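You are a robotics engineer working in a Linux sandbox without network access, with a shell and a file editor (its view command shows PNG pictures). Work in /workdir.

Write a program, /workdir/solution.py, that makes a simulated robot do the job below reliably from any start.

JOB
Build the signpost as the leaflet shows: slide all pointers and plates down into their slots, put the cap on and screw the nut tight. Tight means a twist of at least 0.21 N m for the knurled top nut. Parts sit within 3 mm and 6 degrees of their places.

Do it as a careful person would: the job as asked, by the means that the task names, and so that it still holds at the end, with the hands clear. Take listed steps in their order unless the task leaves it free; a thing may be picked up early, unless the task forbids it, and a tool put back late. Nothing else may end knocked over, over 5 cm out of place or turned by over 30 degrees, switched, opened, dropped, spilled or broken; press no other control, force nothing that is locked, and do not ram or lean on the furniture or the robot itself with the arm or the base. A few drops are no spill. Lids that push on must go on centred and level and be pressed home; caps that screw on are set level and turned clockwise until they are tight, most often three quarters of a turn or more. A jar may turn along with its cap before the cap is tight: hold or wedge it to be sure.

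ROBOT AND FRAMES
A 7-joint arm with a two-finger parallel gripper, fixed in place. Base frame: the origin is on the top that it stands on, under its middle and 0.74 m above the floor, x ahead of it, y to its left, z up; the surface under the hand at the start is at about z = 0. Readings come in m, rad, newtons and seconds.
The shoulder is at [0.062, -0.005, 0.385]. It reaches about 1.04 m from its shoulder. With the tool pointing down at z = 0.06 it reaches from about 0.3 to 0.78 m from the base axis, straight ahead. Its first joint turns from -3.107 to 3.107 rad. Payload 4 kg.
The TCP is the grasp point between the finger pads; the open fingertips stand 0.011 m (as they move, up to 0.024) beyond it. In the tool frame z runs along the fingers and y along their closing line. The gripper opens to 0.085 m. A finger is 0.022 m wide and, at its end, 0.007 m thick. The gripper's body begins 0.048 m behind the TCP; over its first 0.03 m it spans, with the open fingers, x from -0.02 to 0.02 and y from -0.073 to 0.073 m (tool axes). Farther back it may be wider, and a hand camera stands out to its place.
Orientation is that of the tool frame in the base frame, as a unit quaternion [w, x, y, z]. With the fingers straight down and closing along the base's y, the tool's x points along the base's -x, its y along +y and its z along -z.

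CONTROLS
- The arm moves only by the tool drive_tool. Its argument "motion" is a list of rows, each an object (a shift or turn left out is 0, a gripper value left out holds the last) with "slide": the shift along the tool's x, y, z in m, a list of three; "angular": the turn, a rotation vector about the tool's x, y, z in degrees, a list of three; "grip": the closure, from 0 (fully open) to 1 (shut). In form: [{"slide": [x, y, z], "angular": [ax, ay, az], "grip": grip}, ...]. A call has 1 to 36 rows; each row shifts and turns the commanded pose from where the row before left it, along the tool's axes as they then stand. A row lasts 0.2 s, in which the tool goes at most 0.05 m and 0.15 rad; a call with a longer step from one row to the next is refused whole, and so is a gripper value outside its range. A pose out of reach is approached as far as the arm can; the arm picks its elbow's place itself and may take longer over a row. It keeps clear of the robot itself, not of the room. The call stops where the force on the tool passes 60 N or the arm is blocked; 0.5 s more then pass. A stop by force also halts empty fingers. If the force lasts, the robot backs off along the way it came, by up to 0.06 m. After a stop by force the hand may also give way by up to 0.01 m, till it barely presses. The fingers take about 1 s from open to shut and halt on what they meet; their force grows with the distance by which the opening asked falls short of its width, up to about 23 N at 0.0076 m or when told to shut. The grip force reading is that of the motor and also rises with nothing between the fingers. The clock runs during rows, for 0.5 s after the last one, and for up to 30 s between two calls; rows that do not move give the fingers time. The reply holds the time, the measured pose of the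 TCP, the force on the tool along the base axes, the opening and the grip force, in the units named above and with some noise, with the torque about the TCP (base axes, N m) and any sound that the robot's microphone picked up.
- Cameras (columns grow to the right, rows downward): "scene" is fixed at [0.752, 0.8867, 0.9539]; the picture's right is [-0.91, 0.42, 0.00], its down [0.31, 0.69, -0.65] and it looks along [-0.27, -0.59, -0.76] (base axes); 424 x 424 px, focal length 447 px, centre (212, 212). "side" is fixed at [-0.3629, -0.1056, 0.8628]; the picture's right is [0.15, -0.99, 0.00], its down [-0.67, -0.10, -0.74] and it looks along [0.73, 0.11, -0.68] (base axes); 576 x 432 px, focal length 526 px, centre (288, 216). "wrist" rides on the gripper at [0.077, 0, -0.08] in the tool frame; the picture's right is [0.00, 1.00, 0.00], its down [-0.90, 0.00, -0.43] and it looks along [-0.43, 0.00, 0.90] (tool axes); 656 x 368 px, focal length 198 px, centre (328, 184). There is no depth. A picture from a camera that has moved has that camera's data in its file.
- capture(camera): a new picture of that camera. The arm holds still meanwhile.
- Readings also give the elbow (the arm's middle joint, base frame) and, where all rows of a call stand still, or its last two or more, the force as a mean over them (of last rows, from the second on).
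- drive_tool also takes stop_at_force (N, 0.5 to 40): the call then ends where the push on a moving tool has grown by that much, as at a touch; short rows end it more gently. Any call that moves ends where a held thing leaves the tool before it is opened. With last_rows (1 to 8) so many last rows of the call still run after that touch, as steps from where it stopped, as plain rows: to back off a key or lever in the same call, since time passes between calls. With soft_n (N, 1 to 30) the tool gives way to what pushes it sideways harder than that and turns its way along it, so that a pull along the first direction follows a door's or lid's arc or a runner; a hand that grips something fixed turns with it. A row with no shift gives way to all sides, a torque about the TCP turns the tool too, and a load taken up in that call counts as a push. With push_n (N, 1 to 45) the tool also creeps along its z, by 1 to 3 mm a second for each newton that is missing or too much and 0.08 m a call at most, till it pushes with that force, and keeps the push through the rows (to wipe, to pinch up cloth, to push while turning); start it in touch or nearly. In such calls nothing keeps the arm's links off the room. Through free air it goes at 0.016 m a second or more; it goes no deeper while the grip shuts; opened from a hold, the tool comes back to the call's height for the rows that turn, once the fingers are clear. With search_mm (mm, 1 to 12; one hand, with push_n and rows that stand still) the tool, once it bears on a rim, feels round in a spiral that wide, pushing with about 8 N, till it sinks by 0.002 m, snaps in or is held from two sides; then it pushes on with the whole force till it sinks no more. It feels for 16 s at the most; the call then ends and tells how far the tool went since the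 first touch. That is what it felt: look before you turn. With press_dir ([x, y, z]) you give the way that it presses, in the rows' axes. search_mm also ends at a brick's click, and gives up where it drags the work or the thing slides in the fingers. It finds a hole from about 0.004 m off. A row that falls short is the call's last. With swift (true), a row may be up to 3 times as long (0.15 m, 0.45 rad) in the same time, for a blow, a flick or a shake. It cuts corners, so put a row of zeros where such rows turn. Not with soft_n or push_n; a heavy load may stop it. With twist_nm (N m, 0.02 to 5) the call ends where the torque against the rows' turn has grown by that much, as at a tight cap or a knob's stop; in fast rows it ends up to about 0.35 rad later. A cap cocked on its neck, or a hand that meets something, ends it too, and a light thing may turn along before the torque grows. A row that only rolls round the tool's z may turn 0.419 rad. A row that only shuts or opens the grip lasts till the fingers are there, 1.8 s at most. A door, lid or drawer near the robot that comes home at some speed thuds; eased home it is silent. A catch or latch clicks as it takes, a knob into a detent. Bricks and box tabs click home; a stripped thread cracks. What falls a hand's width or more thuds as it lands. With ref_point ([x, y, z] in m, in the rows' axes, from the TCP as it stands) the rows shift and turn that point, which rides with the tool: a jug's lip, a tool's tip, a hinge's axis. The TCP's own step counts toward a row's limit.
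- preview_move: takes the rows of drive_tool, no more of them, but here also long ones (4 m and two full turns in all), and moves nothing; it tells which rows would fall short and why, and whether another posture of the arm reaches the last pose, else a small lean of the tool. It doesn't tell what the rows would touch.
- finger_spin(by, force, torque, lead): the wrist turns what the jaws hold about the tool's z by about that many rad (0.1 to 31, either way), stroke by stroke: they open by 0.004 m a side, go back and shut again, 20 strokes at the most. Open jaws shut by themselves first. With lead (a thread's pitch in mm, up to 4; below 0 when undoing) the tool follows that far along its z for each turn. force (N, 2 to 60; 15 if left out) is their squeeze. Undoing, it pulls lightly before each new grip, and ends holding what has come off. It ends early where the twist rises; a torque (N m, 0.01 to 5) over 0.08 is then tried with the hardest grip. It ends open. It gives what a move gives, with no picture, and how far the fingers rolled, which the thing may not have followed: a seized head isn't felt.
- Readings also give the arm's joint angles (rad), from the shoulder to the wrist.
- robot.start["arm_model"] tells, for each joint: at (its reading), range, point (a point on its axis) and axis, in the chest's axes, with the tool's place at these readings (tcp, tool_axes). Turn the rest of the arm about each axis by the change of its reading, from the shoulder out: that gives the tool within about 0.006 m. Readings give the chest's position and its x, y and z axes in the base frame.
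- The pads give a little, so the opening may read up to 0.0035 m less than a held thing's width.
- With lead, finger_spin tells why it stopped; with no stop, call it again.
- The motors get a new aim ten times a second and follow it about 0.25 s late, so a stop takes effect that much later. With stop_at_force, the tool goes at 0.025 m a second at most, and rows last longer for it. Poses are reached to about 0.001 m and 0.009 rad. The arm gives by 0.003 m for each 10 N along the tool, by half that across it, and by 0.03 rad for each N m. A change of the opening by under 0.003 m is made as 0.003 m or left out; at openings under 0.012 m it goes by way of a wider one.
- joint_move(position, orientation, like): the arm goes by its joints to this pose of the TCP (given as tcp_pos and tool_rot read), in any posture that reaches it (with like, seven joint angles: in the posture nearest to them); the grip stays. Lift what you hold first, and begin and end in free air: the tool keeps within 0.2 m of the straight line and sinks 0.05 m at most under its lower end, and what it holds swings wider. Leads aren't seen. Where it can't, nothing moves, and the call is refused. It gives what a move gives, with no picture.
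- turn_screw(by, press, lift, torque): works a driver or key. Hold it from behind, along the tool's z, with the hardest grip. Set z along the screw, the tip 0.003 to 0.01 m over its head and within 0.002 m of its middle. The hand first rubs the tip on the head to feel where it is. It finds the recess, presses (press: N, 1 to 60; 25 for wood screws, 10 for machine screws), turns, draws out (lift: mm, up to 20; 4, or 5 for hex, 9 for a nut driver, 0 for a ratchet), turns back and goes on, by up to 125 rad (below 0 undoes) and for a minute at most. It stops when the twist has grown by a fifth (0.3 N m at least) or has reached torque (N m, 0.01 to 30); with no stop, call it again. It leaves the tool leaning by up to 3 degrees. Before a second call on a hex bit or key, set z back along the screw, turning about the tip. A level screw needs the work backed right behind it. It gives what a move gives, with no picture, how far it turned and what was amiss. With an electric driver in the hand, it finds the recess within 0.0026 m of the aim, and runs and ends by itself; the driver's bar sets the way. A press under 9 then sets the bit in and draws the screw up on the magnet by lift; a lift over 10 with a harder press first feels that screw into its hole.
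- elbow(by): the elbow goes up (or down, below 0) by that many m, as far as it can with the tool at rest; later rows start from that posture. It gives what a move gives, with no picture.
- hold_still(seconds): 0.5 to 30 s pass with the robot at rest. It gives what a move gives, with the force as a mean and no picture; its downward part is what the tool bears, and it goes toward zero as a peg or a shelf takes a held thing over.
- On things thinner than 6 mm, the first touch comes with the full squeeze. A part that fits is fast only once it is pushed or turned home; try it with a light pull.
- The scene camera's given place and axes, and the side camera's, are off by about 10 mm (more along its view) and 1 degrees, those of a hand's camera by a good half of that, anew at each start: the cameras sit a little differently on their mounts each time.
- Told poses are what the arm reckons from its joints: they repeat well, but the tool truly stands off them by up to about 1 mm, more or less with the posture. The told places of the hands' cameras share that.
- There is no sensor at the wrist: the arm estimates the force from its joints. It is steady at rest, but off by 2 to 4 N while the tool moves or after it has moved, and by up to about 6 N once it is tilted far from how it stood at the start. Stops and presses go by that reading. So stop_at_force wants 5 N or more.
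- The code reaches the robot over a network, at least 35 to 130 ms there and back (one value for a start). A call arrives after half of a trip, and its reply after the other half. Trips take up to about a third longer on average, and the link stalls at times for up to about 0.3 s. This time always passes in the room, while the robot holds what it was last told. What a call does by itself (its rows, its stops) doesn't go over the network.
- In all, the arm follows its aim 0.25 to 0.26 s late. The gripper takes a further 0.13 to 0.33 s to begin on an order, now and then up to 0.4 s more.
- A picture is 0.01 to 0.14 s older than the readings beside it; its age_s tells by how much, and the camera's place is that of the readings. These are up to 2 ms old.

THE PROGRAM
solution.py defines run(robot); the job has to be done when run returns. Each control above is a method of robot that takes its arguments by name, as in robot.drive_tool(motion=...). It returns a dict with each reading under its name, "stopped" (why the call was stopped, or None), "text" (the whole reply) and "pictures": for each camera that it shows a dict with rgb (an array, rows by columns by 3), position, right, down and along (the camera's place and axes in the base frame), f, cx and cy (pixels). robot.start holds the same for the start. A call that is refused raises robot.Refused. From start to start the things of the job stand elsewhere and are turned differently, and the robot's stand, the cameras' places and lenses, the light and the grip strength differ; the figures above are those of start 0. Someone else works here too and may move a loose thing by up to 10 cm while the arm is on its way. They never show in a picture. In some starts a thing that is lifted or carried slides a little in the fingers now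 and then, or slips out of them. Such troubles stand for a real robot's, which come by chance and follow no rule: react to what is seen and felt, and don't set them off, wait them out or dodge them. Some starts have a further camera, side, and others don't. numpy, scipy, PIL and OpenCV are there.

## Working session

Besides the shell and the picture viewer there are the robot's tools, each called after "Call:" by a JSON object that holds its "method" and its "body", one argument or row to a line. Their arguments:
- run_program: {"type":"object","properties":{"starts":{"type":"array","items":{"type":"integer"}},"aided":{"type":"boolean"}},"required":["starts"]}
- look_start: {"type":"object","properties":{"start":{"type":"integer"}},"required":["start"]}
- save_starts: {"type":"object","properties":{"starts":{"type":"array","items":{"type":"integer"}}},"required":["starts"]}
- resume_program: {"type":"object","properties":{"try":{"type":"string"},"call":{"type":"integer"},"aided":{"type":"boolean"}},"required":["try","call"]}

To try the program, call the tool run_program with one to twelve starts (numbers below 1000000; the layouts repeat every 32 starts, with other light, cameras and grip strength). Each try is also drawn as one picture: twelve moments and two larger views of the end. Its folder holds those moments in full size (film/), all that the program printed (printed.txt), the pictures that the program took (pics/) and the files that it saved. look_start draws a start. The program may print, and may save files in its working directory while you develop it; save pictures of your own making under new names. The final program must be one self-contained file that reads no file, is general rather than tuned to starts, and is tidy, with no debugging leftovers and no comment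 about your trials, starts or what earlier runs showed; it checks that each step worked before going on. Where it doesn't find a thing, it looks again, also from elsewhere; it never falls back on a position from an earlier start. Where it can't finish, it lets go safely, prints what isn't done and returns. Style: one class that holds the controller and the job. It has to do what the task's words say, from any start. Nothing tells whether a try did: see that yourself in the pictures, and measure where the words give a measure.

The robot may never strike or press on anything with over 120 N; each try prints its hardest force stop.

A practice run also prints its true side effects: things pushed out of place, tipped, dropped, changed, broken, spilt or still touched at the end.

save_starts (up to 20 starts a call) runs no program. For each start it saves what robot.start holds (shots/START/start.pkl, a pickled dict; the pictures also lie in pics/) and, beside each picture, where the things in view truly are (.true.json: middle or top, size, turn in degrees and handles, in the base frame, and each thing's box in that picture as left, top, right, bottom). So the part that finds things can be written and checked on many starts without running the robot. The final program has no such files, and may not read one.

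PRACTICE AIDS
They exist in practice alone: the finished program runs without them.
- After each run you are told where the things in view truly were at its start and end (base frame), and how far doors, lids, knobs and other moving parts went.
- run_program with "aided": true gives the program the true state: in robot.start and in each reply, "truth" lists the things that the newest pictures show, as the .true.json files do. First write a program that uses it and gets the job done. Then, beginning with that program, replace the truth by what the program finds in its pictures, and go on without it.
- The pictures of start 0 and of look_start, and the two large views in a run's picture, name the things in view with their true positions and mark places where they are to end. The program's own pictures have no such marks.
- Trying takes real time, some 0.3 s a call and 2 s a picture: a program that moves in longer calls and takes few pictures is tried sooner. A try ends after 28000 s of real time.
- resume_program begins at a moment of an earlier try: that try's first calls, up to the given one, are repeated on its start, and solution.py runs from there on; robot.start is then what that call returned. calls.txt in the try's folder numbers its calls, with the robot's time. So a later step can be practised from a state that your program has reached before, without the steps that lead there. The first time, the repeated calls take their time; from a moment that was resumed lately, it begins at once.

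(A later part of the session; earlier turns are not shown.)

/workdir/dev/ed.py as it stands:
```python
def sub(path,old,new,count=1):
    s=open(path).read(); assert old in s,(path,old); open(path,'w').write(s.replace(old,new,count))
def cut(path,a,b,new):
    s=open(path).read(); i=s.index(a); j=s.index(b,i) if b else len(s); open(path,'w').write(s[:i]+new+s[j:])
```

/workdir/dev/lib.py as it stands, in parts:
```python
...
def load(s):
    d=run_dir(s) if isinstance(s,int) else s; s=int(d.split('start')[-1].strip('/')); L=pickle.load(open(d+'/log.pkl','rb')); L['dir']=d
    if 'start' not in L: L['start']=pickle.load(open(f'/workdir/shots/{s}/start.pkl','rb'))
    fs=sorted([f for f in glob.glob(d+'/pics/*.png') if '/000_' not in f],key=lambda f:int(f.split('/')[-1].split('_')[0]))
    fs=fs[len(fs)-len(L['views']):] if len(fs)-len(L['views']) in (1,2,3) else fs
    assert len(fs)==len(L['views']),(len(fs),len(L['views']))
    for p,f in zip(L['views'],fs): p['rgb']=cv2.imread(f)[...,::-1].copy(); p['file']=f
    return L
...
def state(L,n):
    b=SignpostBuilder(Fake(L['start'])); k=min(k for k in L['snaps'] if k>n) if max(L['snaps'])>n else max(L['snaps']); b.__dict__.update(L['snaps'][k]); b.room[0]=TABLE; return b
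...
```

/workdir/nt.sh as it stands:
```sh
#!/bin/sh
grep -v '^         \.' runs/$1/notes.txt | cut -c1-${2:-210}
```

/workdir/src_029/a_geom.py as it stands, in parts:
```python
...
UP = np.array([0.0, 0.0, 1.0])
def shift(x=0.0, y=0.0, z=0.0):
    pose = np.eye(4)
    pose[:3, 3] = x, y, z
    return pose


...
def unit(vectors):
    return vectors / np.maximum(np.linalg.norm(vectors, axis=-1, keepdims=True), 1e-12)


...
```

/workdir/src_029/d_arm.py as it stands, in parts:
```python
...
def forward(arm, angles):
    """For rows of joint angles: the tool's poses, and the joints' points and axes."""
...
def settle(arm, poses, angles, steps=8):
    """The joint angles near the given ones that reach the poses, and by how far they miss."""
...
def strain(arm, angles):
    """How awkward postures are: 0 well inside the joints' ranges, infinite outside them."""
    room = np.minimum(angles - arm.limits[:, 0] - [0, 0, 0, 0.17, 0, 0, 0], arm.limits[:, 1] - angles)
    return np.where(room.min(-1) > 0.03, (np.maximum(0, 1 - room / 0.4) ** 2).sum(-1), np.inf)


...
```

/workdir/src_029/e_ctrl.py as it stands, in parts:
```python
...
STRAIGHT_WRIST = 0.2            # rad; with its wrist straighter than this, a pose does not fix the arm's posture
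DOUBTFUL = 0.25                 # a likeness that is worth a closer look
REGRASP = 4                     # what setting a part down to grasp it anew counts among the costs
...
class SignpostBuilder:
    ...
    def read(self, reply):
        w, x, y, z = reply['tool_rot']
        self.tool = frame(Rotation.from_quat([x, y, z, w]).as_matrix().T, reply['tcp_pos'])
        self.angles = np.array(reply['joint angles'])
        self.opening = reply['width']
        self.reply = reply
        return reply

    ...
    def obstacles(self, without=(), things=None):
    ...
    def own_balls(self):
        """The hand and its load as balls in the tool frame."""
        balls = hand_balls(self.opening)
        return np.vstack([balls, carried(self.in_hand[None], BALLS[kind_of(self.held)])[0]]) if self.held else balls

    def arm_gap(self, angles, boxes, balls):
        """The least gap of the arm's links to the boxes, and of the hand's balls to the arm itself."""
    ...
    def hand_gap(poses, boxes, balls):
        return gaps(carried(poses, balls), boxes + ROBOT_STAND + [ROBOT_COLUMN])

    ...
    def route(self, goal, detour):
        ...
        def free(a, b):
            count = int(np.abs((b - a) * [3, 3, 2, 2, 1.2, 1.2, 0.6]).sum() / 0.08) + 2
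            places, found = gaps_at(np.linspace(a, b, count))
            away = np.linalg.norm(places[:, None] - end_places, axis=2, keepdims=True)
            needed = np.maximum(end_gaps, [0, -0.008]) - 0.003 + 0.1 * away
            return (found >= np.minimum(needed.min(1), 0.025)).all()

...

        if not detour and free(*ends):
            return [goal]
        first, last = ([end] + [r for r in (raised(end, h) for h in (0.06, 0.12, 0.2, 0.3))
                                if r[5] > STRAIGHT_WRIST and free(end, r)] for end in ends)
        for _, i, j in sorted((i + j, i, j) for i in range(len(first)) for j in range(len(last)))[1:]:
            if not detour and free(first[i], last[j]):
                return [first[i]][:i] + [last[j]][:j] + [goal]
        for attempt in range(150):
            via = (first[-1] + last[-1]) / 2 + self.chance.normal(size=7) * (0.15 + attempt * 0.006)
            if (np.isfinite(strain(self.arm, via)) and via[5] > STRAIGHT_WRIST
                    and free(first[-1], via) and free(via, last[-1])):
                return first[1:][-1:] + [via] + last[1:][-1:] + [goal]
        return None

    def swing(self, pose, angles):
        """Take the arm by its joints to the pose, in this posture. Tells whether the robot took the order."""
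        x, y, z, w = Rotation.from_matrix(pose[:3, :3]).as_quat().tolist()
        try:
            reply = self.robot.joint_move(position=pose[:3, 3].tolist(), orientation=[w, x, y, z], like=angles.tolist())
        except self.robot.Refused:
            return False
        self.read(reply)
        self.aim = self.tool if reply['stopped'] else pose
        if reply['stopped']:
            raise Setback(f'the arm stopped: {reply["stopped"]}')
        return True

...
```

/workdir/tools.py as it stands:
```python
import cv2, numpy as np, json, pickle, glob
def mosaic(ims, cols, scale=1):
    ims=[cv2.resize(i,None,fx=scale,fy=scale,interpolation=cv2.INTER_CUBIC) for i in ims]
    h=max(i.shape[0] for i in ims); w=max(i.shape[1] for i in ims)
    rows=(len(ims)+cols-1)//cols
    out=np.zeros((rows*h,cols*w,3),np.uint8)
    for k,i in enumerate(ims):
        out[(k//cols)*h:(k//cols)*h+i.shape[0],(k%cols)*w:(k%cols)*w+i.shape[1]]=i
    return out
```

```bash
cd /workdir && awk '/\] 5[0-9][0-9] locate yellow/{p=1} p' runs/029_start6/notes.txt | cut -c1-170 | head -100
```

```text
[1056|1951] 517 locate yellow pointer d[0 0 0] yaw-30 tilt90/90 0.88 0.80/0.55
[1080|1977] 528  picked (x42 z19 l40) last [0.88, 2, None]
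[1080|1978] REFUSED joint_move it found no way there; nothing moved from [ 0.52  1.02  0.05  2.12  2.13  0.83 -0.03] to [ 1.02  0.32 -0.05  1.87  0.93  0.81 -1.7 ] [0.446
[1102|2016] 538  gauge (x42 z19 l40) w 0.004 [-0.4  0.  -0.2  0.  -0.2  0. ] d[-45  -1   4] yaw-0 tilt0/1 m 0.11
[1105|2021] 541   steps 1 sight [-0.2  0.7]
         . 541 [-0.2 -0.7 19.5 -0.1  1.5 -0. ] lag[0. 0. 0.] F[ 4.1  0.8 13.3]
[1106|2023] 542 SETBACK the arm stopped: it fell short @ attempt build fit_in move
[1112|2036] 550  gauge (x42 z19 l40) w 0.004 [-0.4  0.  -0.2  0.  -0.2  0. ] d[-44  -1   5] yaw-0 tilt0/5 m 0.11
[1116|2043] 555   steps 2 sight [-0.3  0.5] [-0.2  0.6]
         . 553 [-1.  -0.1 18.2  0.1  1.3  0.2] lag[ 0.1 -0.7  6.9] F[ 2.3 -0.6 12.1]
         . 555 [ 1.1 -0.4 14.2 -0.3  0.1  0.2] lag[0. 0. 0.] F[ 4.9 -0.2 14.4]
[1117|2045] 556 SETBACK the arm stopped: it fell short @ attempt build fit_in move
[1125|2060] 564  gauge (x42 z19 l40) w 0.004 [-0.4  0.  -0.2  0.  -0.2  0. ] d[-46  -2   8] yaw-0 tilt0/12 m 0.13
[1136|2080] 575   steps 7 sight [-0.1  0.7] [-0.1  0.6] [0.  0.5]
         . 567 [-1.1 -0.3 14.1 -0.3  0.7  0.2] lag[-0.1 -1.2  3.3] F[-0.6 -2.2  6. ]
         . 569 [-0.3 -0.3 13.2 -0.2  0.4 -0.2] lag[ 0.2 -2.2  7.3] F[ 1.8 -1.  12.1]
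         . 571 [ 0.3 -0.1 12.2  0.  -0.3  0.3] lag[ 0.4 -2.7  7.1] F[ 3.1  0.1 11.2]
         . 572 [-0.1 -0.4 12.  -0.2  0.1  0. ] lag[ 0.4 -3.6  6.9] F[ 3.1 -0.1 11.8]
         . 573 [ 0.1 -0.1 11.7  0.2  0.   0. ] lag[ 0.7 -4.5  6.7] F[ 3.5 -2.3 11.4]
         . 574 [ 0.4  0.9 11.4 -0.1  0.  -0.1] lag[ 1.2 -4.1  6.5] F[ 2.8 -1.9 11. ]
         . 575 [ 0.2  1.  11.5  0.1 -0.1  0. ] lag[0. 0. 0.] F[ 3.  -1.8 10.8]
[1137|2083] 576 SETBACK the arm stopped: it fell short @ attempt build fit_in move
[1143|2096] 584  gauge (x42 z19 l40) w 0.004 [-0.4  0.  -0.2  0.  -0.2  0. ] d[-46  -1   9] yaw-0 tilt0/16 m 0.1
[1164|2132] 600   steps 12 sight [-0.3  0.5] [-0.2  0.7] [-0.4  0.6]
         . 587 [-0.5  0.2 11.5  0.1  0.3 -0.2] lag[ 0.2 -1.   1. ] F[ 0.3 -0.5  3.8]
         . 589 [-0.6  0.2 11.4 -0.1  0.8  0.1] lag[ 0.5 -1.2  6. ] F[ 2.1 -1.2 11.5]
         . 591 [-0.3  0.1 10.8  0.1  0.1  0.2] lag[ 0.7 -1.7  5.9] F[ 4.1  0.7 11.6]
         . 592 [ 0.   0.  10.4 -0.4 -0.2 -0.2] lag[ 0.9 -2.   5.9] F[ 4.   0.  11.6]
         . 593 [ 0.   0.3 10.3  0.4  0.  -0.1] lag[ 1.2 -2.7  5.8] F[ 2.9 -1.5 11.9]
         . 594 [ 0.1  0.2 10.1 -0.  -0.2  0.1] lag[ 1.4 -3.   5.7] F[ 3.3 -0.8 12.6]
         . 595 [ 0.2  0.3  9.9 -0.2 -0.4  0.3] lag[ 1.6 -2.9  5.8] F[ 4.4 -2.3 11.4]
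         . 596 [ 0.   0.3  9.6 -0.1  0.3 -0.1] lag[ 2.1 -3.2  5. ] F[ 4.7 -1.8 10.4]
         . 597 [-0.1  0.4  9.7 -0.   0.   0.2] lag[ 2.3 -3.2  5.4] F[ 4.1 -1.6 11.5]
         . 598 [-0.6  0.7 10.   0.2  0.  -0.2] lag[ 2.1 -3.5  5.7] F[ 5.  -1.7 11.4]
         . 599 [-0.6  0.9  9.6 -0.   0.   0.1] lag[ 1.8 -3.1  5.2] F[ 4.5 -1.6 10.6]
         . 600 [-1.   1.1  9.6 -0.1  0.  -0. ] lag[ 1.1 -2.5  5.3] F[ 2.3 -1.  11.3]
[1170|2143] 607  gauge (x42 z19 l40) w 0.004 [-0.4  0.  -0.2  0.  -0.2  0. ] d[-46  -1  10] yaw-0 tilt1/18 m 0.1
[1190|2177] 621   steps 10 sight [-0.1  0.4] [-0.4  0.5] [-0.3  0.7]
         . 610 [-0.1 -0.5 10.5 -0.2  0.3  0.3] lag[-0.2 -0.3 -0.2] F[-1.  -1.   1.6]
         . 612 [-0.2 -0.2  9.5 -0.1  0.   0.2] lag[-0.1 -0.7  5. ] F[2.9 0.4 9.1]
         . 614 [-0.2 -0.2  9.5 -0.2  0.1 -0.3] lag[ 0.2 -1.4  5.2] F[ 1.5 -0.2  9.1]
         . 615 [-0.1 -0.   9.6 -0.  -0.1  0.4] lag[ 0.3 -1.6  5.4] F[ 1.2 -0.7  9.2]
         . 616 [-0.4 -0.1  9.6 -0.2  0.3 -0.1] lag[ 0.4 -2.1  5.1] F[ 4.2 -0.9  9. ]
         . 617 [-0.2  0.5  9.6  0.2  0.   0. ] lag[ 0.5 -2.3  5.3] F[ 3.4 -0.9  9.2]
         . 618 [0.  1.3 9.2 0.2 0.  0. ] lag[ 0.9 -1.7  4.9] F[ 3.1 -1.   9.9]
         . 619 [-0.8  0.7  9.6 -0.   0.  -0.2] lag[ 0.4 -1.6  5.5] F[ 2.9 -1.  10. ]
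         . 620 [-0.5  1.   9.6 -0.1 -0.1 -0. ] lag[ 0.1 -1.1  5.3] F[2.8 0.1 9. ]
         . 621 [-0.6  0.2  9.5 -0.1 -0.1 -0. ] lag[-0.3 -1.4  5.2] F[2.7 0.9 8.1]
[1203|2202] 630  gauge (x42 z19 l40) w 0.004 [-0.4  0.  -0.2  0.  -0.2  0. ] d[-1 45 10] yaw0 tilt0/19 m 0.02
[1212|2214] 635  let go
[1212|2214] 635  parked
[1212|2214] 635 SETBACK the yellow pointer would not go in @ attempt build fit_in
[1229|2232] 641 locate yellow pointer d[-1 -2  0] yaw0 tilt0/0 0.88 0.76/0.53
[1247|2251] 649  picked (x42 z19 l-0) last [0.71, 1, 0.54]
[1255|2267] 657  gauge (x42 z19 l-0) w 0.004 [-1.1 -0.   1.5  0.  -0.5 -0. ] d[0 0 0] yaw-0 tilt1/0 m 0.73
[1265|2282] 670   steps 9 sight [0.1 0.3] [-0.  0.] [-0.   0.1]
         . 660 [-0.2  0.6 10.9  0.1 -0.  -0.1] lag[-0.9  0.2  0.3] F[ 0.8 -0.7 -0.9]
         . 662 [ 0.5  0.1  4.9  0.1 -0.  -0.1] lag[-0.5  0.1  0.2] F[ 0.2 -1.2 -1.3]
         . 664 [ 0.8  0.   3.3  0.1 -0.   0.4] lag[0.1 0.3 0.4] F[ 1.2 -0.5 -0.6]
         . 665 [ 0.8  0.6  1.8 -0.2 -0.2 -0.1] lag[0.3 0.7 0.4] F[ 0.  -0.6 -0.6]
         . 666 [-0.6 -0.2  0.7 -0.  -0.   0.1] lag[-0.6  0.2  0.5] F[ 0.6  0.2 -0.9]
         . 667 [-0.3 -0.  -0.7 -0.2 -0.   0.1] lag[-0.7  0.3  0.3] F[ 1.5  0.4 -0.3]
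         . 668 [-0.4  0.1 -2.4 -0.  -0.   0.1] lag[-0.9  0.4  0. ] F[ 1.6  0.2 -1.6]
         . 669 [ 0.5 -0.4 -4.  -0.  -0.   0.1] lag[-0.1 -0.1  0.1] F[ 0.4 -0.7 -0.8]
         . 670 [-0.4  0.4 -5.1 -0.  -0.   0.1] lag[-0.8  0.4  0.6] F[ 1.2 -0.2 -0.5]
[1271|2290] 673  let go
[1277|2295] 677 height yellow pointer -1 d[ 0 -1  2] yaw-0 tilt0/1
[1293|2313] 683 locate snowflake plate d[-1 -1  1] yaw-1 tilt1/0 0.74 
[1310|2329] 691  picked (x15 z26 l20) last [0.46, 1, 0.67]
[1320|2346] 700  gauge (x15 z26 l20) w 0.064 [ 0.1 -0.1  1.4 -0.1 -0.5  0. ] d[-1 -1 -1] yaw-0 tilt1/0 m 0.58
[1329|2362] 713   steps 9 sight [-0.5 -0.1] [-0.2 -0.1] [-0.2  0.1]
         . 703 [-0.3 -0.  10.5 -0.3 -0.3  0.2] lag[-0.3  0.4  0.1] F[-1.2 -0.4  0.2]
         . 705 [-0.3 -0.2  4.5  0.1  0.1 -0.4] lag[-0.2  0.2 -0.1] F[-0.2 -0.8 -0.3]
         . 707 [-0.5 -0.   3.4  0.1  0.1 -0.4] lag[-0.4  0.3  0.6] F[0.2 0.  0.3]
         . 708 [-0.1 -0.6  1.6 -0.   0.1  0.1] lag[-0.  -0.2 -0.1] F[ 0.2 -1.3  0.1]
         . 709 [-0.6 -0.2  0.3 -0.   0.1  0.1] lag[-0.3 -0.   0.4] F[-0.9 -1.3  0.9]
         . 710 [-0.8  0.1 -1.3 -0.   0.1  0.1] lag[-0.6  0.2  0.1] F[-0.5 -0.4 -0.1]
         . 711 [-0.2 -0.  -3.2 -0.   0.1  0.1] lag[-0.2  0.2 -0.2] F[ 0.  -0.1  0.5]
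         . 712 [-0.  -0.1 -4.9  0.2 -0.  -0.2] lag[-0.1 -0.3  0.1] F[ 0.  -0.8  1.6]
         . 713 [-0.   0.3 -6.5  0.2 -0.  -0.2] lag[ 0.  -0.1  0.1] F[-0.2 -0.2  1.3]
[1338|2374] 716  let go
[1341|2377] 718 height snowflake plate 1 d[ 0 -1  0] yaw-0 tilt0/0
[1352|2390] 722 locate house name plate d[ 0 -2  0] yaw-1 tilt2/0 0.56 
[1364|2402] 729  picked (x10 z33 l-0) last [0.38, 1, 0.66]
[1375|2422] 739  gauge (x10 z33 l-0) w 0.064 [-1.  -0.1  0.3  0.2  0.  -0. ] d[ 0 -1  0] yaw-0 tilt0/0 m 0.77
[1382|2434] 749   steps 6 sight [ 0.1 -0.2] [-0.  -0.1] [-0.2 -0.3]
         . 742 [ 0.6 -0.4  9.9 -0.   0.   0.1] lag[-0.1 -0.6 -0.4] F[ 0.3 -1.3  0. ]
         . 744 [ 0.2 -0.1  3.6 -0.   0.   0.1] lag[ 0.  -0.6 -0.8] F[ 0.2 -0.4  0.2]
         . 746 [ 0.2  0.1  1.5 -0.   0.   0.1] lag[ 0.1 -0.4 -0.4] F[ 0.1 -1.3  1.2]
         . 747 [ 0.5  0.3 -0.8 -0.   0.   0.1] lag[ 0.5 -0.  -0.6] F[-0.4 -1.2  1.5]
         . 748 [-0.  -0.3 -2.8 -0.   0.   0.1] lag[ 0.3 -0.4 -0.3] F[-0.2 -1.2  2.2]
         . 749 [-0.2 -0.4 -5.3 -0.1  0.1  0.1] lag[ 0.3 -0.5 -0.8] F[-1.  -0.8  1. ]
[1389|2443] 752  let go
[1394|2448] 755 height house name plate 2 d[ 0 -1  0] yaw-0 tilt0/0
[1407|2462] 761 locate post cap d[0 0 0] yaw0 tilt1/0 0.85 
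[1422|2477] 769  picked (x0 z25 l-0) last [0.86, 1, 0.88]
[1430|2492] 777  gauge (x0 z25 l-0) w 0.0451 [-0.2  0.   0.5  0.1 -0.5 -0.1] d[ 0 -1  0] yaw0 tilt1/2 m 0.86
[1443|2514] 795   steps 14 sight [-0.1 -0.1] [-0.3 -0.1] [-0.1 -0. ]
         . 780 [ 0.9 -0.3 10.   0.3 -0.1  0.4] lag[ 0.3 -0.3 -0.4] F[-0.3  0.7  1.3]
         . 782 [-0.6  0.6  4.  -0.4 -0.2 -0.2] lag[-0.3  0.6 -0.4] F[0.5 1.  1.1]
```

```bash
cd /workdir && cat > dev/gstat.py <<'E'
import re,glob,sys,numpy as np
rows=[]
for f in sorted(sum((glob.glob('/workdir/runs/'+p+'/notes.txt') for p in sys.argv[1].split()),[])):
    name=None
    for l in open(f):
        m=re.match(r'\[.*?\] \d+ locate (\w+)',l)
        if m: name=m.group(1)
        m=re.match(r'\[.*?\] (\d+)  gauge (\(.*?\)) w \S+ \[(.*?)\] d\[(.*?)\] yaw(\S+) tilt(\S+) m (\S+)',l)
        if m: rows.append((float(m.group(7)),f.split('/')[-2],m.group(1),name,m.group(2),np.array(m.group(3).split(),float)[[0,2,4]],np.array(m.group(4).split(),int),m.group(6)))
print(len(rows),np.percentile([r[0] for r in rows],[5,10,25,50,75]))
for r in sorted(rows,key=lambda r:r[0]):
    if r[0]<.42 or np.abs(r[6]).max()>4 or abs(r[5][1])>6: print(*r)
E
python dev/gstat.py '029_* 028_* 027_*'
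```

```text
197 [0.48 0.56 0.66 0.78 0.83]
0.02 029_start6 630 yellow (x42 z19 l40) [-0.4 -0.2 -0.2] [-1 45 10] 0/19
0.07 029_start19 162 brown (x2 z0 l0* T) [-0.2  0.4  0.1] [20 20 11] 0/8
0.1 029_start6 584 yellow (x42 z19 l40) [-0.4 -0.2 -0.2] [-46  -1   9] 0/16
0.1 029_start6 607 yellow (x42 z19 l40) [-0.4 -0.2 -0.2] [-46  -1  10] 1/18
0.11 029_start6 538 yellow (x42 z19 l40) [-0.4 -0.2 -0.2] [-45  -1   4] 0/1
0.11 029_start6 550 yellow (x42 z19 l40) [-0.4 -0.2 -0.2] [-44  -1   5] 0/5
0.13 029_start6 564 yellow (x42 z19 l40) [-0.4 -0.2 -0.2] [-46  -2   8] 0/12
0.4 029_start18 466 blue (x2 z0 l-0* T) [-2.3 18.1  0.5] [-1  0 -8] 89/90
0.51 029_start14 458 snowflake (x15 z26 l50) [-0.7  1.1  0.8] [-1  0 14] 1/1
0.56 029_start14 415 yellow (x72 z19 l20) [-6.6 19.3  0.4] [ 0  0 -2] 0/0
0.57 029_start16 396 blue (x42 z19 l-0) [-2.4 -8.1  0.4] [ 3  4 40] 17/14
0.59 029_start11 370 snowflake (x15 z26 l10) [-2.1  9.1 -1.2] [ 0 -1 -3] 1/1
0.59 029_start20 406 yellow (x72 z25 l30) [ 9.7 18.8  6. ] [  0  -1 -14] 6/1
0.6 029_start16 369 blue (x42 z19 l-0) [-8.6 -1.  16.6] [-1 -2  6] 17/21
0.6 029_start19 250 brown (x42 z19 l-0) [-9.9 -4.7 18.7] [-1 -1 19] 4/15
0.63 029_start19 225 brown (x42 z19 l-0) [-7.7 -8.1 14.3] [-3 -4 26] 10/27
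0.66 029_start25 446 house (x15 z26 l10) [0.  1.2 0.3] [-1  0  5] 0/1
0.72 027_start2 975 knurled (x4 z24 l13*) [-5.   5.9  0.2] [ 2 -2 -7] 0/0
0.72 029_start16 157 brown (x42 z25 l-0) [-0.  14.5  0.2] [ 1 -1 -1] 0/0
0.72 029_start18 522 blue (x160 z19 l30*) [-0.8 26.3 -0.3] [-21  11   7] 0/8
0.73 029_start19 200 brown (x42 z19 l-0) [-2.6  1.2  3.7] [-1 -1  5] 4/8
0.76 029_start20 609 knurled (x0 z24 l0*) [-4.   6.   0.1] [-2  0 -6] 0/0
0.83 029_start16 484 yellow (x90 z19 l-0*) [-3.1  7.2 -0.2] [ 3 -3 -7] 0/1
0.88 029_start6 299 red (x75 z0 l-0* edge) [ 1.   2.9 -4.4] [ 2 -1  5] 90/90
0.94 029_start16 58 blue (x90 z19 l20*) [ 0.5 13.5 -0.2] [-2 -5 -6] 0/3
0.95 029_start11 49 blue (x32 z19 l-20*) [ 0.  10.8 -0.2] [ 2  3 -6] 0/3
```

```bash
cd /workdir && awk '/\] 3[0-9][0-9] locate blue/{p=1} p' runs/029_start16/notes.txt | cut -c1-150 | head -52; awk '/\] 1[89][0-9] locate brown/{p=1} p' runs/029_start19/notes.txt | cut -c1-150 | head -60
```

```text
[ 631|1325] 319 locate blue pointer d[-1 -1 -1] yaw-0 tilt1/0 0.77 0.74/0.54
[ 654|1355] 328  picked (x42 z19 l-0) last [0.79, 1, 0.73]
[ 674|1395] 338  gauge (x42 z19 l-0) w 0.004 [-0.1  0.1  0.5 -0.1 -0.1  0. ] d[-1 -1  1] yaw-0 tilt0/0 m 0.8
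[ 700|1450] 361   steps 19 sight [-0.1 -0.2] [-0.3  0.1] [-0.2  0.1]
         . 341 [-0.9 -0.2 11.2  0.1  0.6  0. ] lag[-0.1 -0.   0.4] F[-0.5  0.6 -0.3]
         . 343 [-0.5 -0.1  5.3 -0.  -0.1  0. ] lag[-0.2 -0.1  0.7] F[-0.9  0.5  0.8]
         . 345 [-0.7 -0.   3.2 -0.  -0.1  0. ] lag[-0.6 -0.1  0.3] F[-0.4 -0.7  0.1]
         . 346 [-0.5 -0.1  1.7 -0.  -0.1  0. ] lag[-0.6 -0.2  0.2] F[-0.5 -0.  -0.5]
         . 347 [ 0.1  0.2  0.4 -0.  -0.1  0. ] lag[-0.2  0.   0.4] F[-0.5  0.4  0. ]
         . 348 [ 0.4  0.5 -1.  -0.  -0.1  0. ] lag[0.3 0.4 0.3] F[1.2 1.1 0.4]
         . 349 [-0.5 -0.  -2.3 -0.  -0.1  0. ] lag[-0.3  0.1  0.4] F[-0.2  0.6 -0.6]
         . 350 [-0.2  0.1 -2.7  0.1 -0.   0. ] lag[-0.2  0.2  1.2] F[1.9 0.  1.7]
         . 351 [ 0.1  0.1 -3.1  0.1 -0.   0. ] lag[0.1 0.3 1.3] F[ 2.3 -0.1  2.7]
         . 352 [ 0.2  0.1 -3.2  0.1 -0.   0. ] lag[0.4 0.3 1.6] F[2.4 0.  2.6]
         . 353 [ 0.3 -0.  -3.6 -0.  -0.1  0. ] lag[0.7 0.2 1.4] F[3.6 0.5 3.9]
         . 354 [ 0.3  0.3 -3.6 -0.  -0.1  0. ] lag[0.9 0.5 1.7] F[4.8 0.6 4.2]
         . 355 [ 0.4  0.1 -3.8 -0.2  0.1 -0.2] lag[1.2 0.5 1.3] F[7.1 0.9 5.1]
         . 356 [ 0.5  0.3 -4.  -0.1 -0.  -0.2] lag[1.  0.7 1.6] F[6.4 0.4 2.8]
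         . 357 [ 0.6  0.1 -4.3  0.1 -0.   0.2] lag[1.1 0.8 1.4] F[5.3 1.8 1.6]
         . 358 [ 0.9  0.1 -4.8  0.2 -0.   0. ] lag[1.3 0.6 1.2] F[5.9 2.5 2.8]
         . 359 [ 0.9 -0.  -4.8  0.2 -0.   0. ] lag[1.  0.4 1.7] F[5.8 2.4 2.9]
         . 360 [ 0.8  0.  -4.9  0.   0.1  0.2] lag[1.1 0.6 1.5] F[5.4 0.7 2.8]
         . 361 [ 0.9  0.  -5.1  0.   0.1  0.2] lag[1.2 0.6 1.4] F[5.5 0.7 2.8]
[ 702|1453] call 362 drive_tool STOPPED stopped in row 5: the force on the tool changed by as much as was asked; the commanded pose now lies on the ro
[ 708|1469] 369  gauge (x42 z19 l-0) w 0.004 [-8.6  0.  -1.  -0.1 16.6  0. ] d[-1 -2  6] yaw-1 tilt17/21 m 0.6
[ 724|1503] 386   steps 13 sight [-0.3  0.3] [ 0.  -0.1] [ 0.1 -0.1]
         . 372 [-0.1 -0.2 10.1 -0.2 -0.1  0.1] lag[-0.3  0.  -0.4] F[ 0.5  1.1 -0.5]
         . 374 [-0.5  0.2  5.4  0.2  0.3  0. ] lag[-0.4  0.1  0.8] F[-2.1  0.5  0.3]
         . 376 [-0.2  0.   3.3 -0.  -0.3 -0.1] lag[-0.6  0.   0.5] F[-2.   0.9 -0.7]
         . 377 [ 0.5  0.5  2.3  0.1  0.1 -0.1] lag[0.1 0.3 0.7] F[-1.5  2.9  0.4]
         . 378 [ 0.1  0.5  0.8  0.1 -0.1 -0.1] lag[-0.1  0.4  0.3] F[1.  1.3 0. ]
         . 379 [ 0.4  0.4 -0.4  0.1 -0.1 -0.1] lag[0.2 0.5 0.5] F[0.8 0.3 0.1]
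         . 380 [-0.6 -0.2 -1.8  0.1 -0.1 -0.1] lag[-0.6 -0.   0.3] F[ 0.2 -0.1 -0.4]
         . 381 [ 0.1 -0.3 -2.6 -0.   0.5  0.3] lag[0.2 0.1 0.5] F[-1.7  0.9  0. ]
         . 382 [ 0.7  0.2 -3.8 -0.1  0.3  0.2] lag[0.9 0.5 0.5] F[ 1.1 -0.1 -0.4]
         . 383 [ 1.   0.  -4.2  0.1 -0.3  0.3] lag[1.  0.4 1.5] F[ 1.8 -1.3  2.6]
         . 384 [ 0.7 -0.  -4.3  0.2 -0.3 -0.2] lag[0.6 0.1 1.7] F[2.2 0.  2.3]
         . 385 [ 0.5  0.1 -4.4 -0.3  0.2 -0.3] lag[1.1 0.3 1.5] F[3.1 0.6 2.7]
         . 386 [ 1.2  0.1 -5.   0.  -0.4  0.2] lag[1.3 0.4 1.3] F[1.9 1.  1.9]
[ 725|1506] call 387 drive_tool STOPPED stopped in row 4: the force on the tool changed by as much as was asked; the commanded pose now lies on the ro
[ 738|1537] 396  gauge (x42 z19 l-0) w 0.004 [-2.4  0.2 -8.1 -0.1  0.4  0. ] d[ 3  4 40] yaw0 tilt17/14 m 0.57
[ 742|1544] call 398 drive_tool STOPPED stopped in row 7: the force on the tool changed by as much as was asked; the commanded pose now lies on the ro
[ 745|1548] 400  let go
[ 745|1548] 400  parked
[ 745|1548] 400 SETBACK the blue pointer would not go in @ attempt build fit_in
[ 759|1569] 405 locate blue pointer d[ 0 -1  2] yaw-0 tilt2/0 0.74 0.75/0.53
[ 773|1589] 412  picked (x42 z19 l-0) last [0.77, 1, 0.75]
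[ 781|1607] 420  gauge (x42 z19 l-0) w 0.004 [ 0.3  0.   0.3 -0.1  0.   0. ] d[ 0 -1  0] yaw0 tilt0/0 m 0.82
[ 791|1628] 434   steps 10 sight [-0.1  0. ] [-0.4  0.1] [-0.3  0.1]
         . 423 [ 0.2  0.2 10.9 -0.3  0.   0.3] lag[0.3 0.5 0.5] F[ 0.5  0.  -1.2]
         . 425 [-0.6 -0.1  5.   0.1 -0.2 -0.2] lag[-0.2  0.3  0.4] F[-0.3  0.2 -0.5]
         . 427 [-0.8  0.2  3.4  0.1 -0.2 -0.2] lag[-0.7  0.4  0.5] F[-0.2  0.3  0.6]
[ 389| 887] 184 locate brown pointer d[0 1 0] yaw-0 tilt0/0 0.8 0.81/0.61
[ 402| 903] 192  picked (x42 z19 l-0) last [0.52, 1, 0.68]
[ 411| 920] 200  gauge (x42 z19 l-0) w 0.004 [-2.6  0.   1.2  0.   3.7  0. ] d[-1 -1  5] yaw-0 tilt4/8 m 0.73
[ 428| 952] 217   steps 13 sight [-0.2 -0.2] [-0.1  0. ] [-0.3 -0.1]
         . 203 [ 0.1 -0.  10.2 -0.2 -0.2  0.2] lag[-0.2  0.2 -0.1] F[-0.4 -0.6  0.3]
         . 205 [-0.6  0.2  4.5 -0.2  0.1 -0.3] lag[-0.6  0.4  0. ] F[-0.5 -0.1  0.6]
         . 207 [ 0.3 -0.4  2.2 -0.1 -0.1 -0.4] lag[ 0.1 -0.3 -0.4] F[-0.4  0.1  0.9]
         . 208 [-0.5  0.   1.  -0.1  0.   0.2] lag[-0.4  0.3  0.4] F[-0.8  0.2  0.6]
         . 209 [-0.3 -0.2 -1.2 -0.1  0.   0.2] lag[-0.3  0.2 -0.5] F[-0.7 -0.   0.6]
         . 210 [-0.5 -0.2 -2.3 -0.1  0.2  0.2] lag[-0.5  0.3  0.5] F[-0.1  0.1  1.1]
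         . 211 [ 0.4  0.2 -3.9  0.2 -0.2 -0.3] lag[0.  0.1 0.2] F[ 1.7 -0.7  1.6]
         . 212 [ 0.7  0.1 -4.6  0.1 -0.   0.1] lag[0.7 0.3 1. ] F[ 2.3 -0.6  3. ]
         . 213 [ 0.8  0.1 -4.7  0.1 -0.1  0.1] lag[1.  0.4 1.7] F[ 4.2 -0.9  4.2]
         . 214 [ 0.8  0.1 -4.7  0.1 -0.1  0.1] lag[0.9 0.5 1.8] F[ 4.2 -1.   4.1]
         . 215 [ 0.9  0.1 -4.8 -0.1  0.  -0. ] lag[1.2 0.6 1.6] F[ 6.2 -0.4  4.5]
         . 216 [ 0.8  0.1 -4.8 -0.1  0.3 -0. ] lag[1.2 0.7 1.5] F[4.2 0.1 3.3]
         . 217 [ 1.1 -0.3 -5.4 -0.1 -0.2 -0.1] lag[1.  0.5 1.3] F[ 6.5 -0.1  4.6]
[ 430| 956] call 218 drive_tool STOPPED stopped in row 6: the force on the tool changed by as much as was asked; the commanded pose now lies on the ro
[ 436| 969] 225  gauge (x42 z19 l-0) w 0.004 [-7.7 -0.  -8.1  0.  14.3 -0. ] d[-3 -4 26] yaw-0 tilt10/27 m 0.63
[ 448| 993] 239   steps 10 sight [-0.4 -0. ] [-0.1  0.2] [-0.1 -0.1]
         . 228 [-0.   0.4 10.2 -0.1 -0.1 -0.1] lag[ 0.4  0.5 -0.1] F[-0.1 -1.6  0.7]
         . 230 [-0.3 -1.1  4.7 -0.3 -0.   0.4] lag[ 0.3 -0.2  0.2] F[-0.8 -1.2  0. ]
         . 232 [-1.  -0.6  2.8 -0.2 -0.   0.4] lag[-0.5 -0.1  0.1] F[-0.6 -1.3  0. ]
         . 233 [-0.2  0.4  1.5  0.1 -0.1 -0.2] lag[-0.1  0.2  0.4] F[-0.4 -1.6 -0.6]
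         . 234 [-0.7  0.4  0.2  0.2  0.1 -0.2] lag[-0.6  0.2  0.3] F[-0.7 -1.6 -0.7]
         . 235 [ 0.  -0.5 -0.9  0.2  0.1 -0.2] lag[-0.1 -0.6  0.6] F[-0.3 -1.  -0.5]
         . 236 [ 0.  -0.2 -2.9  0.2 -0.  -0.2] lag[-0.  -0.6 -0.2] F[-0.1 -0.5 -0.4]
         . 237 [-0.5  0.  -2.6 -0.1  0.1  0.4] lag[-0.4 -0.1  1.9] F[ 1.2 -0.8  3.7]
         . 238 [-0.6  0.  -2.6 -0.2  0.4 -0.1] lag[-0.4 -0.2  1.5] F[ 0.8 -1.2  3.6]
         . 239 [ 1.4  0.4 -5.5 -0.3 -0.6 -0.1] lag[ 0.9  0.4 -0.7] F[ 2.8 -0.8  1.4]
[ 449| 995] call 240 drive_tool STOPPED stopped in row 3: the force on the tool changed by as much as was asked; the commanded pose now lies on the ro
[ 462|1022] 250  gauge (x42 z19 l-0) w 0.004 [-9.9  0.  -4.7  0.  18.7  0. ] d[-1 -1 19] yaw0 tilt4/15 m 0.6
[ 467|1031] call 253 drive_tool STOPPED stopped in row 4: the force on the tool changed by as much as was asked; the commanded pose now lies on the ro
[ 470|1034] 255  let go
[ 470|1034] 255  parked
[ 470|1034] 255 SETBACK the brown pointer would not go in @ attempt build fit_in
[ 485|1060] 260 locate brown pointer d[ 0 -1  0] yaw-0 tilt0/0 0.8 0.82/0.61
[ 502|1081] 269  picked (x32 z19 l10) last [0.42, 1, 0.53]
[ 513|1105] 278  gauge (x32 z19 l10) w 0.004 [-0.9  0.  -0.5 -0.   0.5 -0. ] d[-1 -1  0] yaw-0 tilt0/0 m 0.77
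[ 521|1123] 290   steps 8 sight [ 0.1 -0.1] [ 0.1 -0.3] [-0.  0.]
         . 281 [ 0.6 -1.   9.7 -0.  -0.4  0.3] lag[-0.2 -0.4 -0.6] F[0.5 0.2 1.4]
         . 283 [ 0.1  0.3  3.8 -0.1 -0.1 -0.1] lag[-0.3  0.2 -0.4] F[-0.4  0.5  0.8]
         . 285 [-0.2  0.   2.6  0.1 -0.1 -0.1] lag[-0.7 -0.   0.5] F[-0.6  0.6  0.8]
         . 286 [ 0.4 -0.   0.7  0.1 -0.1 -0.1] lag[-0.2 -0.1 -0.2] F[-0.2  0.4  0.4]
         . 287 [ 0.1 -0.2 -0.7  0.1 -0.1 -0.1] lag[-0.3 -0.2  0.3] F[-0.4  0.4  1. ]
         . 288 [ 0.9 -0.2 -2.5 -0.  -0.   0.2] lag[ 0.5 -0.  -0.1] F[0.1 0.6 0.1]
         . 289 [ 0.1 -0.4 -4.  -0.  -0.   0.2] lag[ 0.1 -0.2  0.2] F[0.4 0.8 0.2]
         . 290 [ 0.1 -0.1 -6.  -0.   0.1 -0.3] lag[ 0.2 -0.3 -0.4] F[ 0.4 -0.4  0.3]
[ 528|1135] 293  let go
[ 533|1141] 296 height brown pointer -1 d[ 0 -1  2] yaw-0 tilt0/1
[ 551|1171] 303 locate red pointer d[ 0 -2 -1] yaw0 tilt1/0 0.8 0.78/0.57
[ 564|1190] 311  picked (x90 z19 l20) last [0.85, 1, 0.86]
[ 580|1225] 321  gauge (x90 z19 l20) w 0.004 [-0.3 -0.   0.7  0.   0.4  0. ] d[ 0 -1  0] yaw-0 tilt0/0 m 0.86
[ 586|1234] call 324 drive_tool STOPPED stopped in row 8: the force on the tool changed by as much as was asked; the commanded pose now lies on the ro
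[ 588|1238] 326  let go
[ 588|1238] 326  parked
[ 596|1250] 330 locate red pointer d[ 0 -1 -1] yaw-0 tilt0/0 0.81 0.77/0.57
[ 609|1268] 337  picked (x42 z19 l-0) last [0.49, 1, 0.67]
[ 632|1314] 349  gauge (x42 z19 l-0) w 0.004 [-2.5  0.  -0.2  0.   4.4 -0. ] d[-1 -1  1] yaw-0 tilt4/5 m 0.79
[ 641|1335] 362   steps 9 sight [-0.3 -0.1] [ 0.1 -0.2] [ 0.1 -0.4]
```

```bash
cd /workdir && export OMP_NUM_THREADS=1 OPENBLAS_NUM_THREADS=1 && cat > dev/r1.py <<'E'
exec(open('/workdir/dev/lib.py').read())
L=pickle.load(open('/workdir/runs/029_start24/log.pkl','rb'))
b=state(L,565); print(b.held,b.angles.round(2),b.tool.round(3))
boxes,balls=b.obstacles(),b.own_balls()
def gp(a):
    t=forward(b.arm,a)[0]; return (np.c_[b.hand_gap(t,boxes,balls),b.arm_gap(np.atleast_2d(a),boxes,balls)]*1000).round()[0]
print(gp(b.angles))
away=unit((b.tool[:3,3]-b.post[:3,3])*[1,1,0])
for name,d in (('up',UP),('back',-b.tool[:3,2]),('away',away),('in',-unit(b.tool[:3,3]*[1,1,0]))):
    a=b.angles; out=[]
    for h in np.arange(.03,.31,.03):
        a,m=settle(b.arm,shift(*h*d)@b.tool,a); a=a[0]; out.append('%s%s'%(gp(a),'' if np.isfinite(strain(b.arm,a)) and m[0]<1e-3 else '!'))
    print(name,d.round(2),*out,a.round(2))
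E
python dev/r1.py; ./nt.sh 029_start24 150 | grep -E 'in the way|parked' | head
```

```text
knurled top nut [ 1.73  0.92  0.48  2.23 -0.03  0.43  0.83] [[-0.472  0.839  0.272  0.209]
 [ 0.727  0.545 -0.418  0.202]
 [-0.499  0.    -0.867  0.074]
 [ 0.     0.     0.     1.   ]]
[  6. -12.]
up [0. 0. 1.] [  6. -16.] [  6. -19.] [  1. -30.] [ 10. -50.] [ 19. -54.] [ 32. -51.] [ 54. -46.] [ 80. -30.] [80. -8.] [80. 12.] [2.03 0.18 0.77 1.96 0.28 1.39 0.8 ]
back [-0.27  0.42  0.87] [  6. -21.] [  8. -27.] [ 13. -38.] [ 22. -48.] [ 32. -51.] [ 46. -65.] [ 58. -78.] [ 75. -80.] [ 80. -80.] [ 80. -81.] [2.02 0.5  0.62 1.66 0.06 1.46 0.72]
away [-0.47 -0.88  0.  ] [ 11. -17.] [  1. -22.] [-10. -26.] [-19. -28.]! [-20. -28.]! [-36. -26.]! [-60. -32.]! [-69. -47.]! [-85. -76.]! [ -74. -117.]! [ 2.32  1.83 -0.44  3.07 -0.36 -1.24 -0.15]
in [-0.72 -0.69 -0.  ] [  4. -22.] [-10. -33.] [-20. -44.] [-27. -55.]! [-43. -58.]! [-54. -61.]! [-58. -68.]! [-58. -76.]! [-58. -63.]! [-58. -77.]! [ 2.3   1.02 -0.21  2.67 -0.61 -0.04  0.29]
[  88| 362] 28 in the way of green pointer : blue pointer
[ 148| 472] 58  parked
[ 417| 923] 206  parked
[ 597|1234] 308  parked
[ 656|1329] 337  parked
[1255|2393] 587  parked
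```

View /workdir/runs/029_start24/film.png

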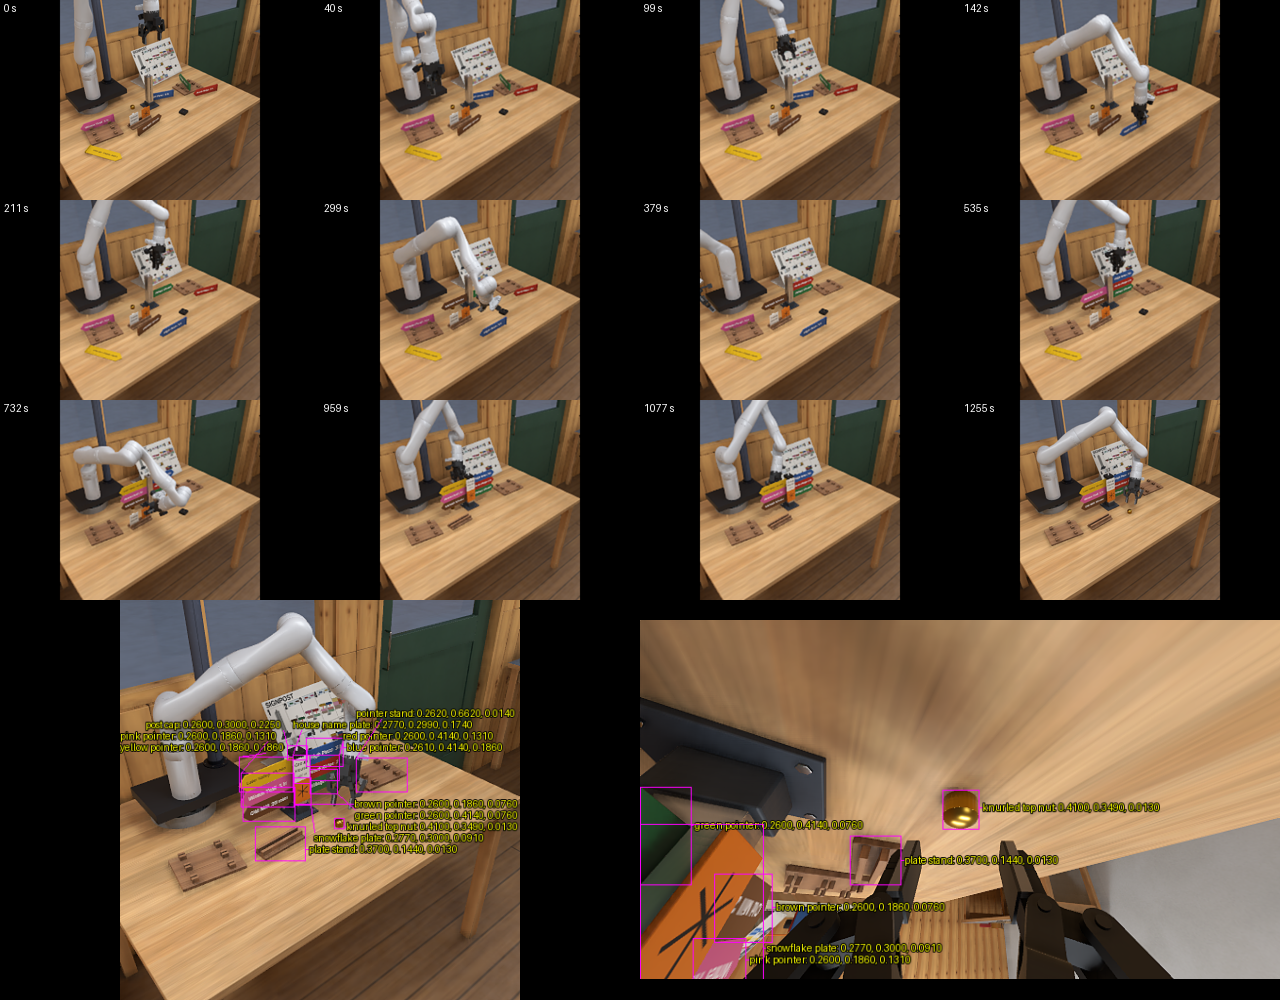

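```bash
cd /workdir && export OMP_NUM_THREADS=1 OPENBLAS_NUM_THREADS=1 && cat dev/plan1.py && python - <<'E'
exec(open('dev/ed.py').read())
sub('src/e_ctrl.py',"needed = np.maximum(end_gaps, [0, -0.008]) - 0.003 + 0.1 * away\n            return (found >= np.minimum(needed.min(1), 0.025)).all()",
 "return (found >= np.minimum((end_gaps - 0.003 + 0.1 * away).min(1), 0.025)).all()")
s=open('src/e_ctrl.py').read()
a=s.index("        for attempt in range(150):"); e=s.index("    def swing(")
s=s[:a]+'''        return self.explore(first, last, free)

    def explore(self, first, last, free):
        """Grow random trees of postures from both ends of a way until they meet. Each begins with an end and the
        postures that are free from it. Gives the corners of the way, or None."""
        trees = [[[tree[0], angles] for angles in tree] for tree in (first, last)]

        def nearest(tree, angles):
            return min(tree, key=lambda way: np.linalg.norm((way[-1] - angles) * LEVERS))
        for side in [0, 1] * 400:
            tree = trees[self.chance.integers(2) if self.chance.random() < 0.4 else side]
            target = tree[self.chance.integers(len(tree))][-1] + self.chance.normal(size=7) * self.chance.uniform(0.1, 0.9)
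            way = nearest(trees[side], target)
            for share in (1, 0.4, 0.15):
                angles = way[-1] + share * (target - way[-1])
                if np.isfinite(strain(self.arm, angles)) and angles[5] > STRAIGHT_WRIST and free(way[-1], angles):
                    break
            else:
                continue
            trees[side].append(way + [angles])
            other = nearest(trees[1 - side], angles)
            if free(angles, other[-1]):
                way, corners = (way + [angles] + other[::-1])[::1 - 2 * side], []
                at = 0
                while at < len(way) - 1:        # cut corners, but not the whole way: that was ruled out
                    ahead = range(len(way) - (2 if at == 0 else 1), at, -1)
                    at = next(k for k in ahead if k == at + 1 or free(way[at], way[k]))
                    corners.append(way[at])
                return corners
        return None

'''+s[e:]
s=s.replace("np.abs((b - a) * [3, 3, 2, 2, 1.2, 1.2, 0.6]).sum() / 0.08","np.abs((b - a) * LEVERS).sum() / 0.08")
s=s.replace("DOUBTFUL = 0.25 ","LEVERS = np.array([3, 3, 2, 2, 1.2, 1.2, 0.6])      # about how far each joint moves the hand, in proportion\nDOUBTFUL = 0.25 ")
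open('src/e_ctrl.py','w').write(s)
E
```

```text
exec(open('/workdir/dev/lib.py').read())
def world(s):
    L=load(s)
    if L['post'] is None: return None,None
    b=SignpostBuilder(Fake(L['start'])); P=b.post=L['post']; b.mount=frame([[0,1,0],[-.903,0,-.4297],[-.4297,0,.903]],[.077,0,-.08])
    b.room=[TABLE,box(P,(-2000,430,0),(2000,1000,2000))]+[box(P,*bd) for bd in BULK['post']]
    for n,t in L['truth'].items():
        if n in STEPS:
            Q=truth_pose(t)
            if t['tilt']>45 or t['tilt']>3:
                vs=[wrist_view(L,p) for p in L['views'] if p['cam']=='wrist']; rng=np.random.default_rng(0)
                sc,R=place_at(vs,n,shift(*t['centre'][:2])@turn('z',t['yaw']),rng)
                Q=R@turn('x',180*(R[2,2]<-.7)) if np.linalg.norm(middle_of(n,R)-t['centre'])<.008 else Q@turn('x',90*(t['tilt']>45))
            b.things[n]=Q
    b.things['leaflet']=truth_pose(L['truth']['leaflet'])@shift(z=-.1325)
    b.things['plate stand']=truth_pose(L['truth']['plate stand'])@shift(z=-.013)
    R={tuple(np.round(t['centre'],1)):t for p in L['views'] for t in p['truth'] or [] if t['name']=='pointer stand'}
    for n,t in zip(('first rack','second rack'),R.values()): b.things[n]=truth_pose(t)@shift(z=-.014)
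    return L,b
def hs(kind,h):
    H=HOLDS[kind]; g=H.grip[h]; z=-g[:3,2]
    return '(x%.0f l%.0f%s%s%s)'%(g[0,3]*1000,np.degrees(np.arctan2(z[0],np.hypot(z[1],z[2]))),'' if H.fits[h] else '*',' edge' if kind=='pointer' and H.width[h]>.01 else ' T' if H.width[h]<.0039 else '',' tip' if H.tipped[h,2,2]<1 else '')
def sim_pick(b,n,extra):
    ch,c=b.pick_costs(n,b.things[n],b.obstacles([n])); k=b.choose(ch,c+extra,b.obstacles(),hand_balls(.05))
    if k is None: raise Setback('NOHOLD '+n)
    b.held,b.hold,b.in_hand=n,k[0],inverse(HOLDS[kind_of(n)].grip[k[0]]); b.angles=k[1]; b.tool=ch[k[0],2]; b.opening=HOLDS[kind_of(n)].width[k[0]]
    return hs(kind_of(n),k[0])
def sim_park(b):
    ch,c,ps=b.parking_costs(b.held,b.hold_costs(b.held)[0]); k=b.choose(ch,c,b.obstacles(),b.own_balls(),.3)
    if k is None: raise Setback('NOPARK '+b.held)
    b.things[b.held]=ps[k[0]]; b.held=None; b.angles=k[1]
    return 'park%.0f'%c[k[0]]
if __name__=='__main__':
  for s in eval(sys.argv[1]):
    L,b=world(s)
    if b is None: continue
    out=[]; t0=time.time()
    for n in STEPS:
        o=n[:3]+':'
        try:
            for _ in range(5):
                x=b.in_the_way(n)
                if not x: break
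                o+='[clear '+x[:5]+sim_pick(b,x,SETTING_DOWN[kind_of(x)].min(0))+sim_park(b)+']'
            for _ in range(4):
                hc,w=b.hold_costs(n)
                o+=sim_pick(b,n,hc)
                if w[b.hold]<REGRASP+1: break
                o+=sim_park(b)
            else: raise Setback('NOGOOD')
            ch,c,ways=b.ways_in(n,[inverse(b.in_hand)],HOLDS[kind_of(n)].gape[b.hold]); k=b.choose(ch,c,b.obstacles(),b.own_balls())
            if k is None: raise Setback('NOWAYIN')
            o+='%.0f'%(ways[k[0]][2]*1000)
        except (Setback,StopIteration) as e: o+=' !!'+repr(e)
        b.held=None; b.things[n]=b.post@seat_of(n); b.done.append(n); out+=[o]*('park' in o or '!!' in o)
    print(s,'%.0fs'%(time.time()-t0),' '.join(out),flush=True)
```

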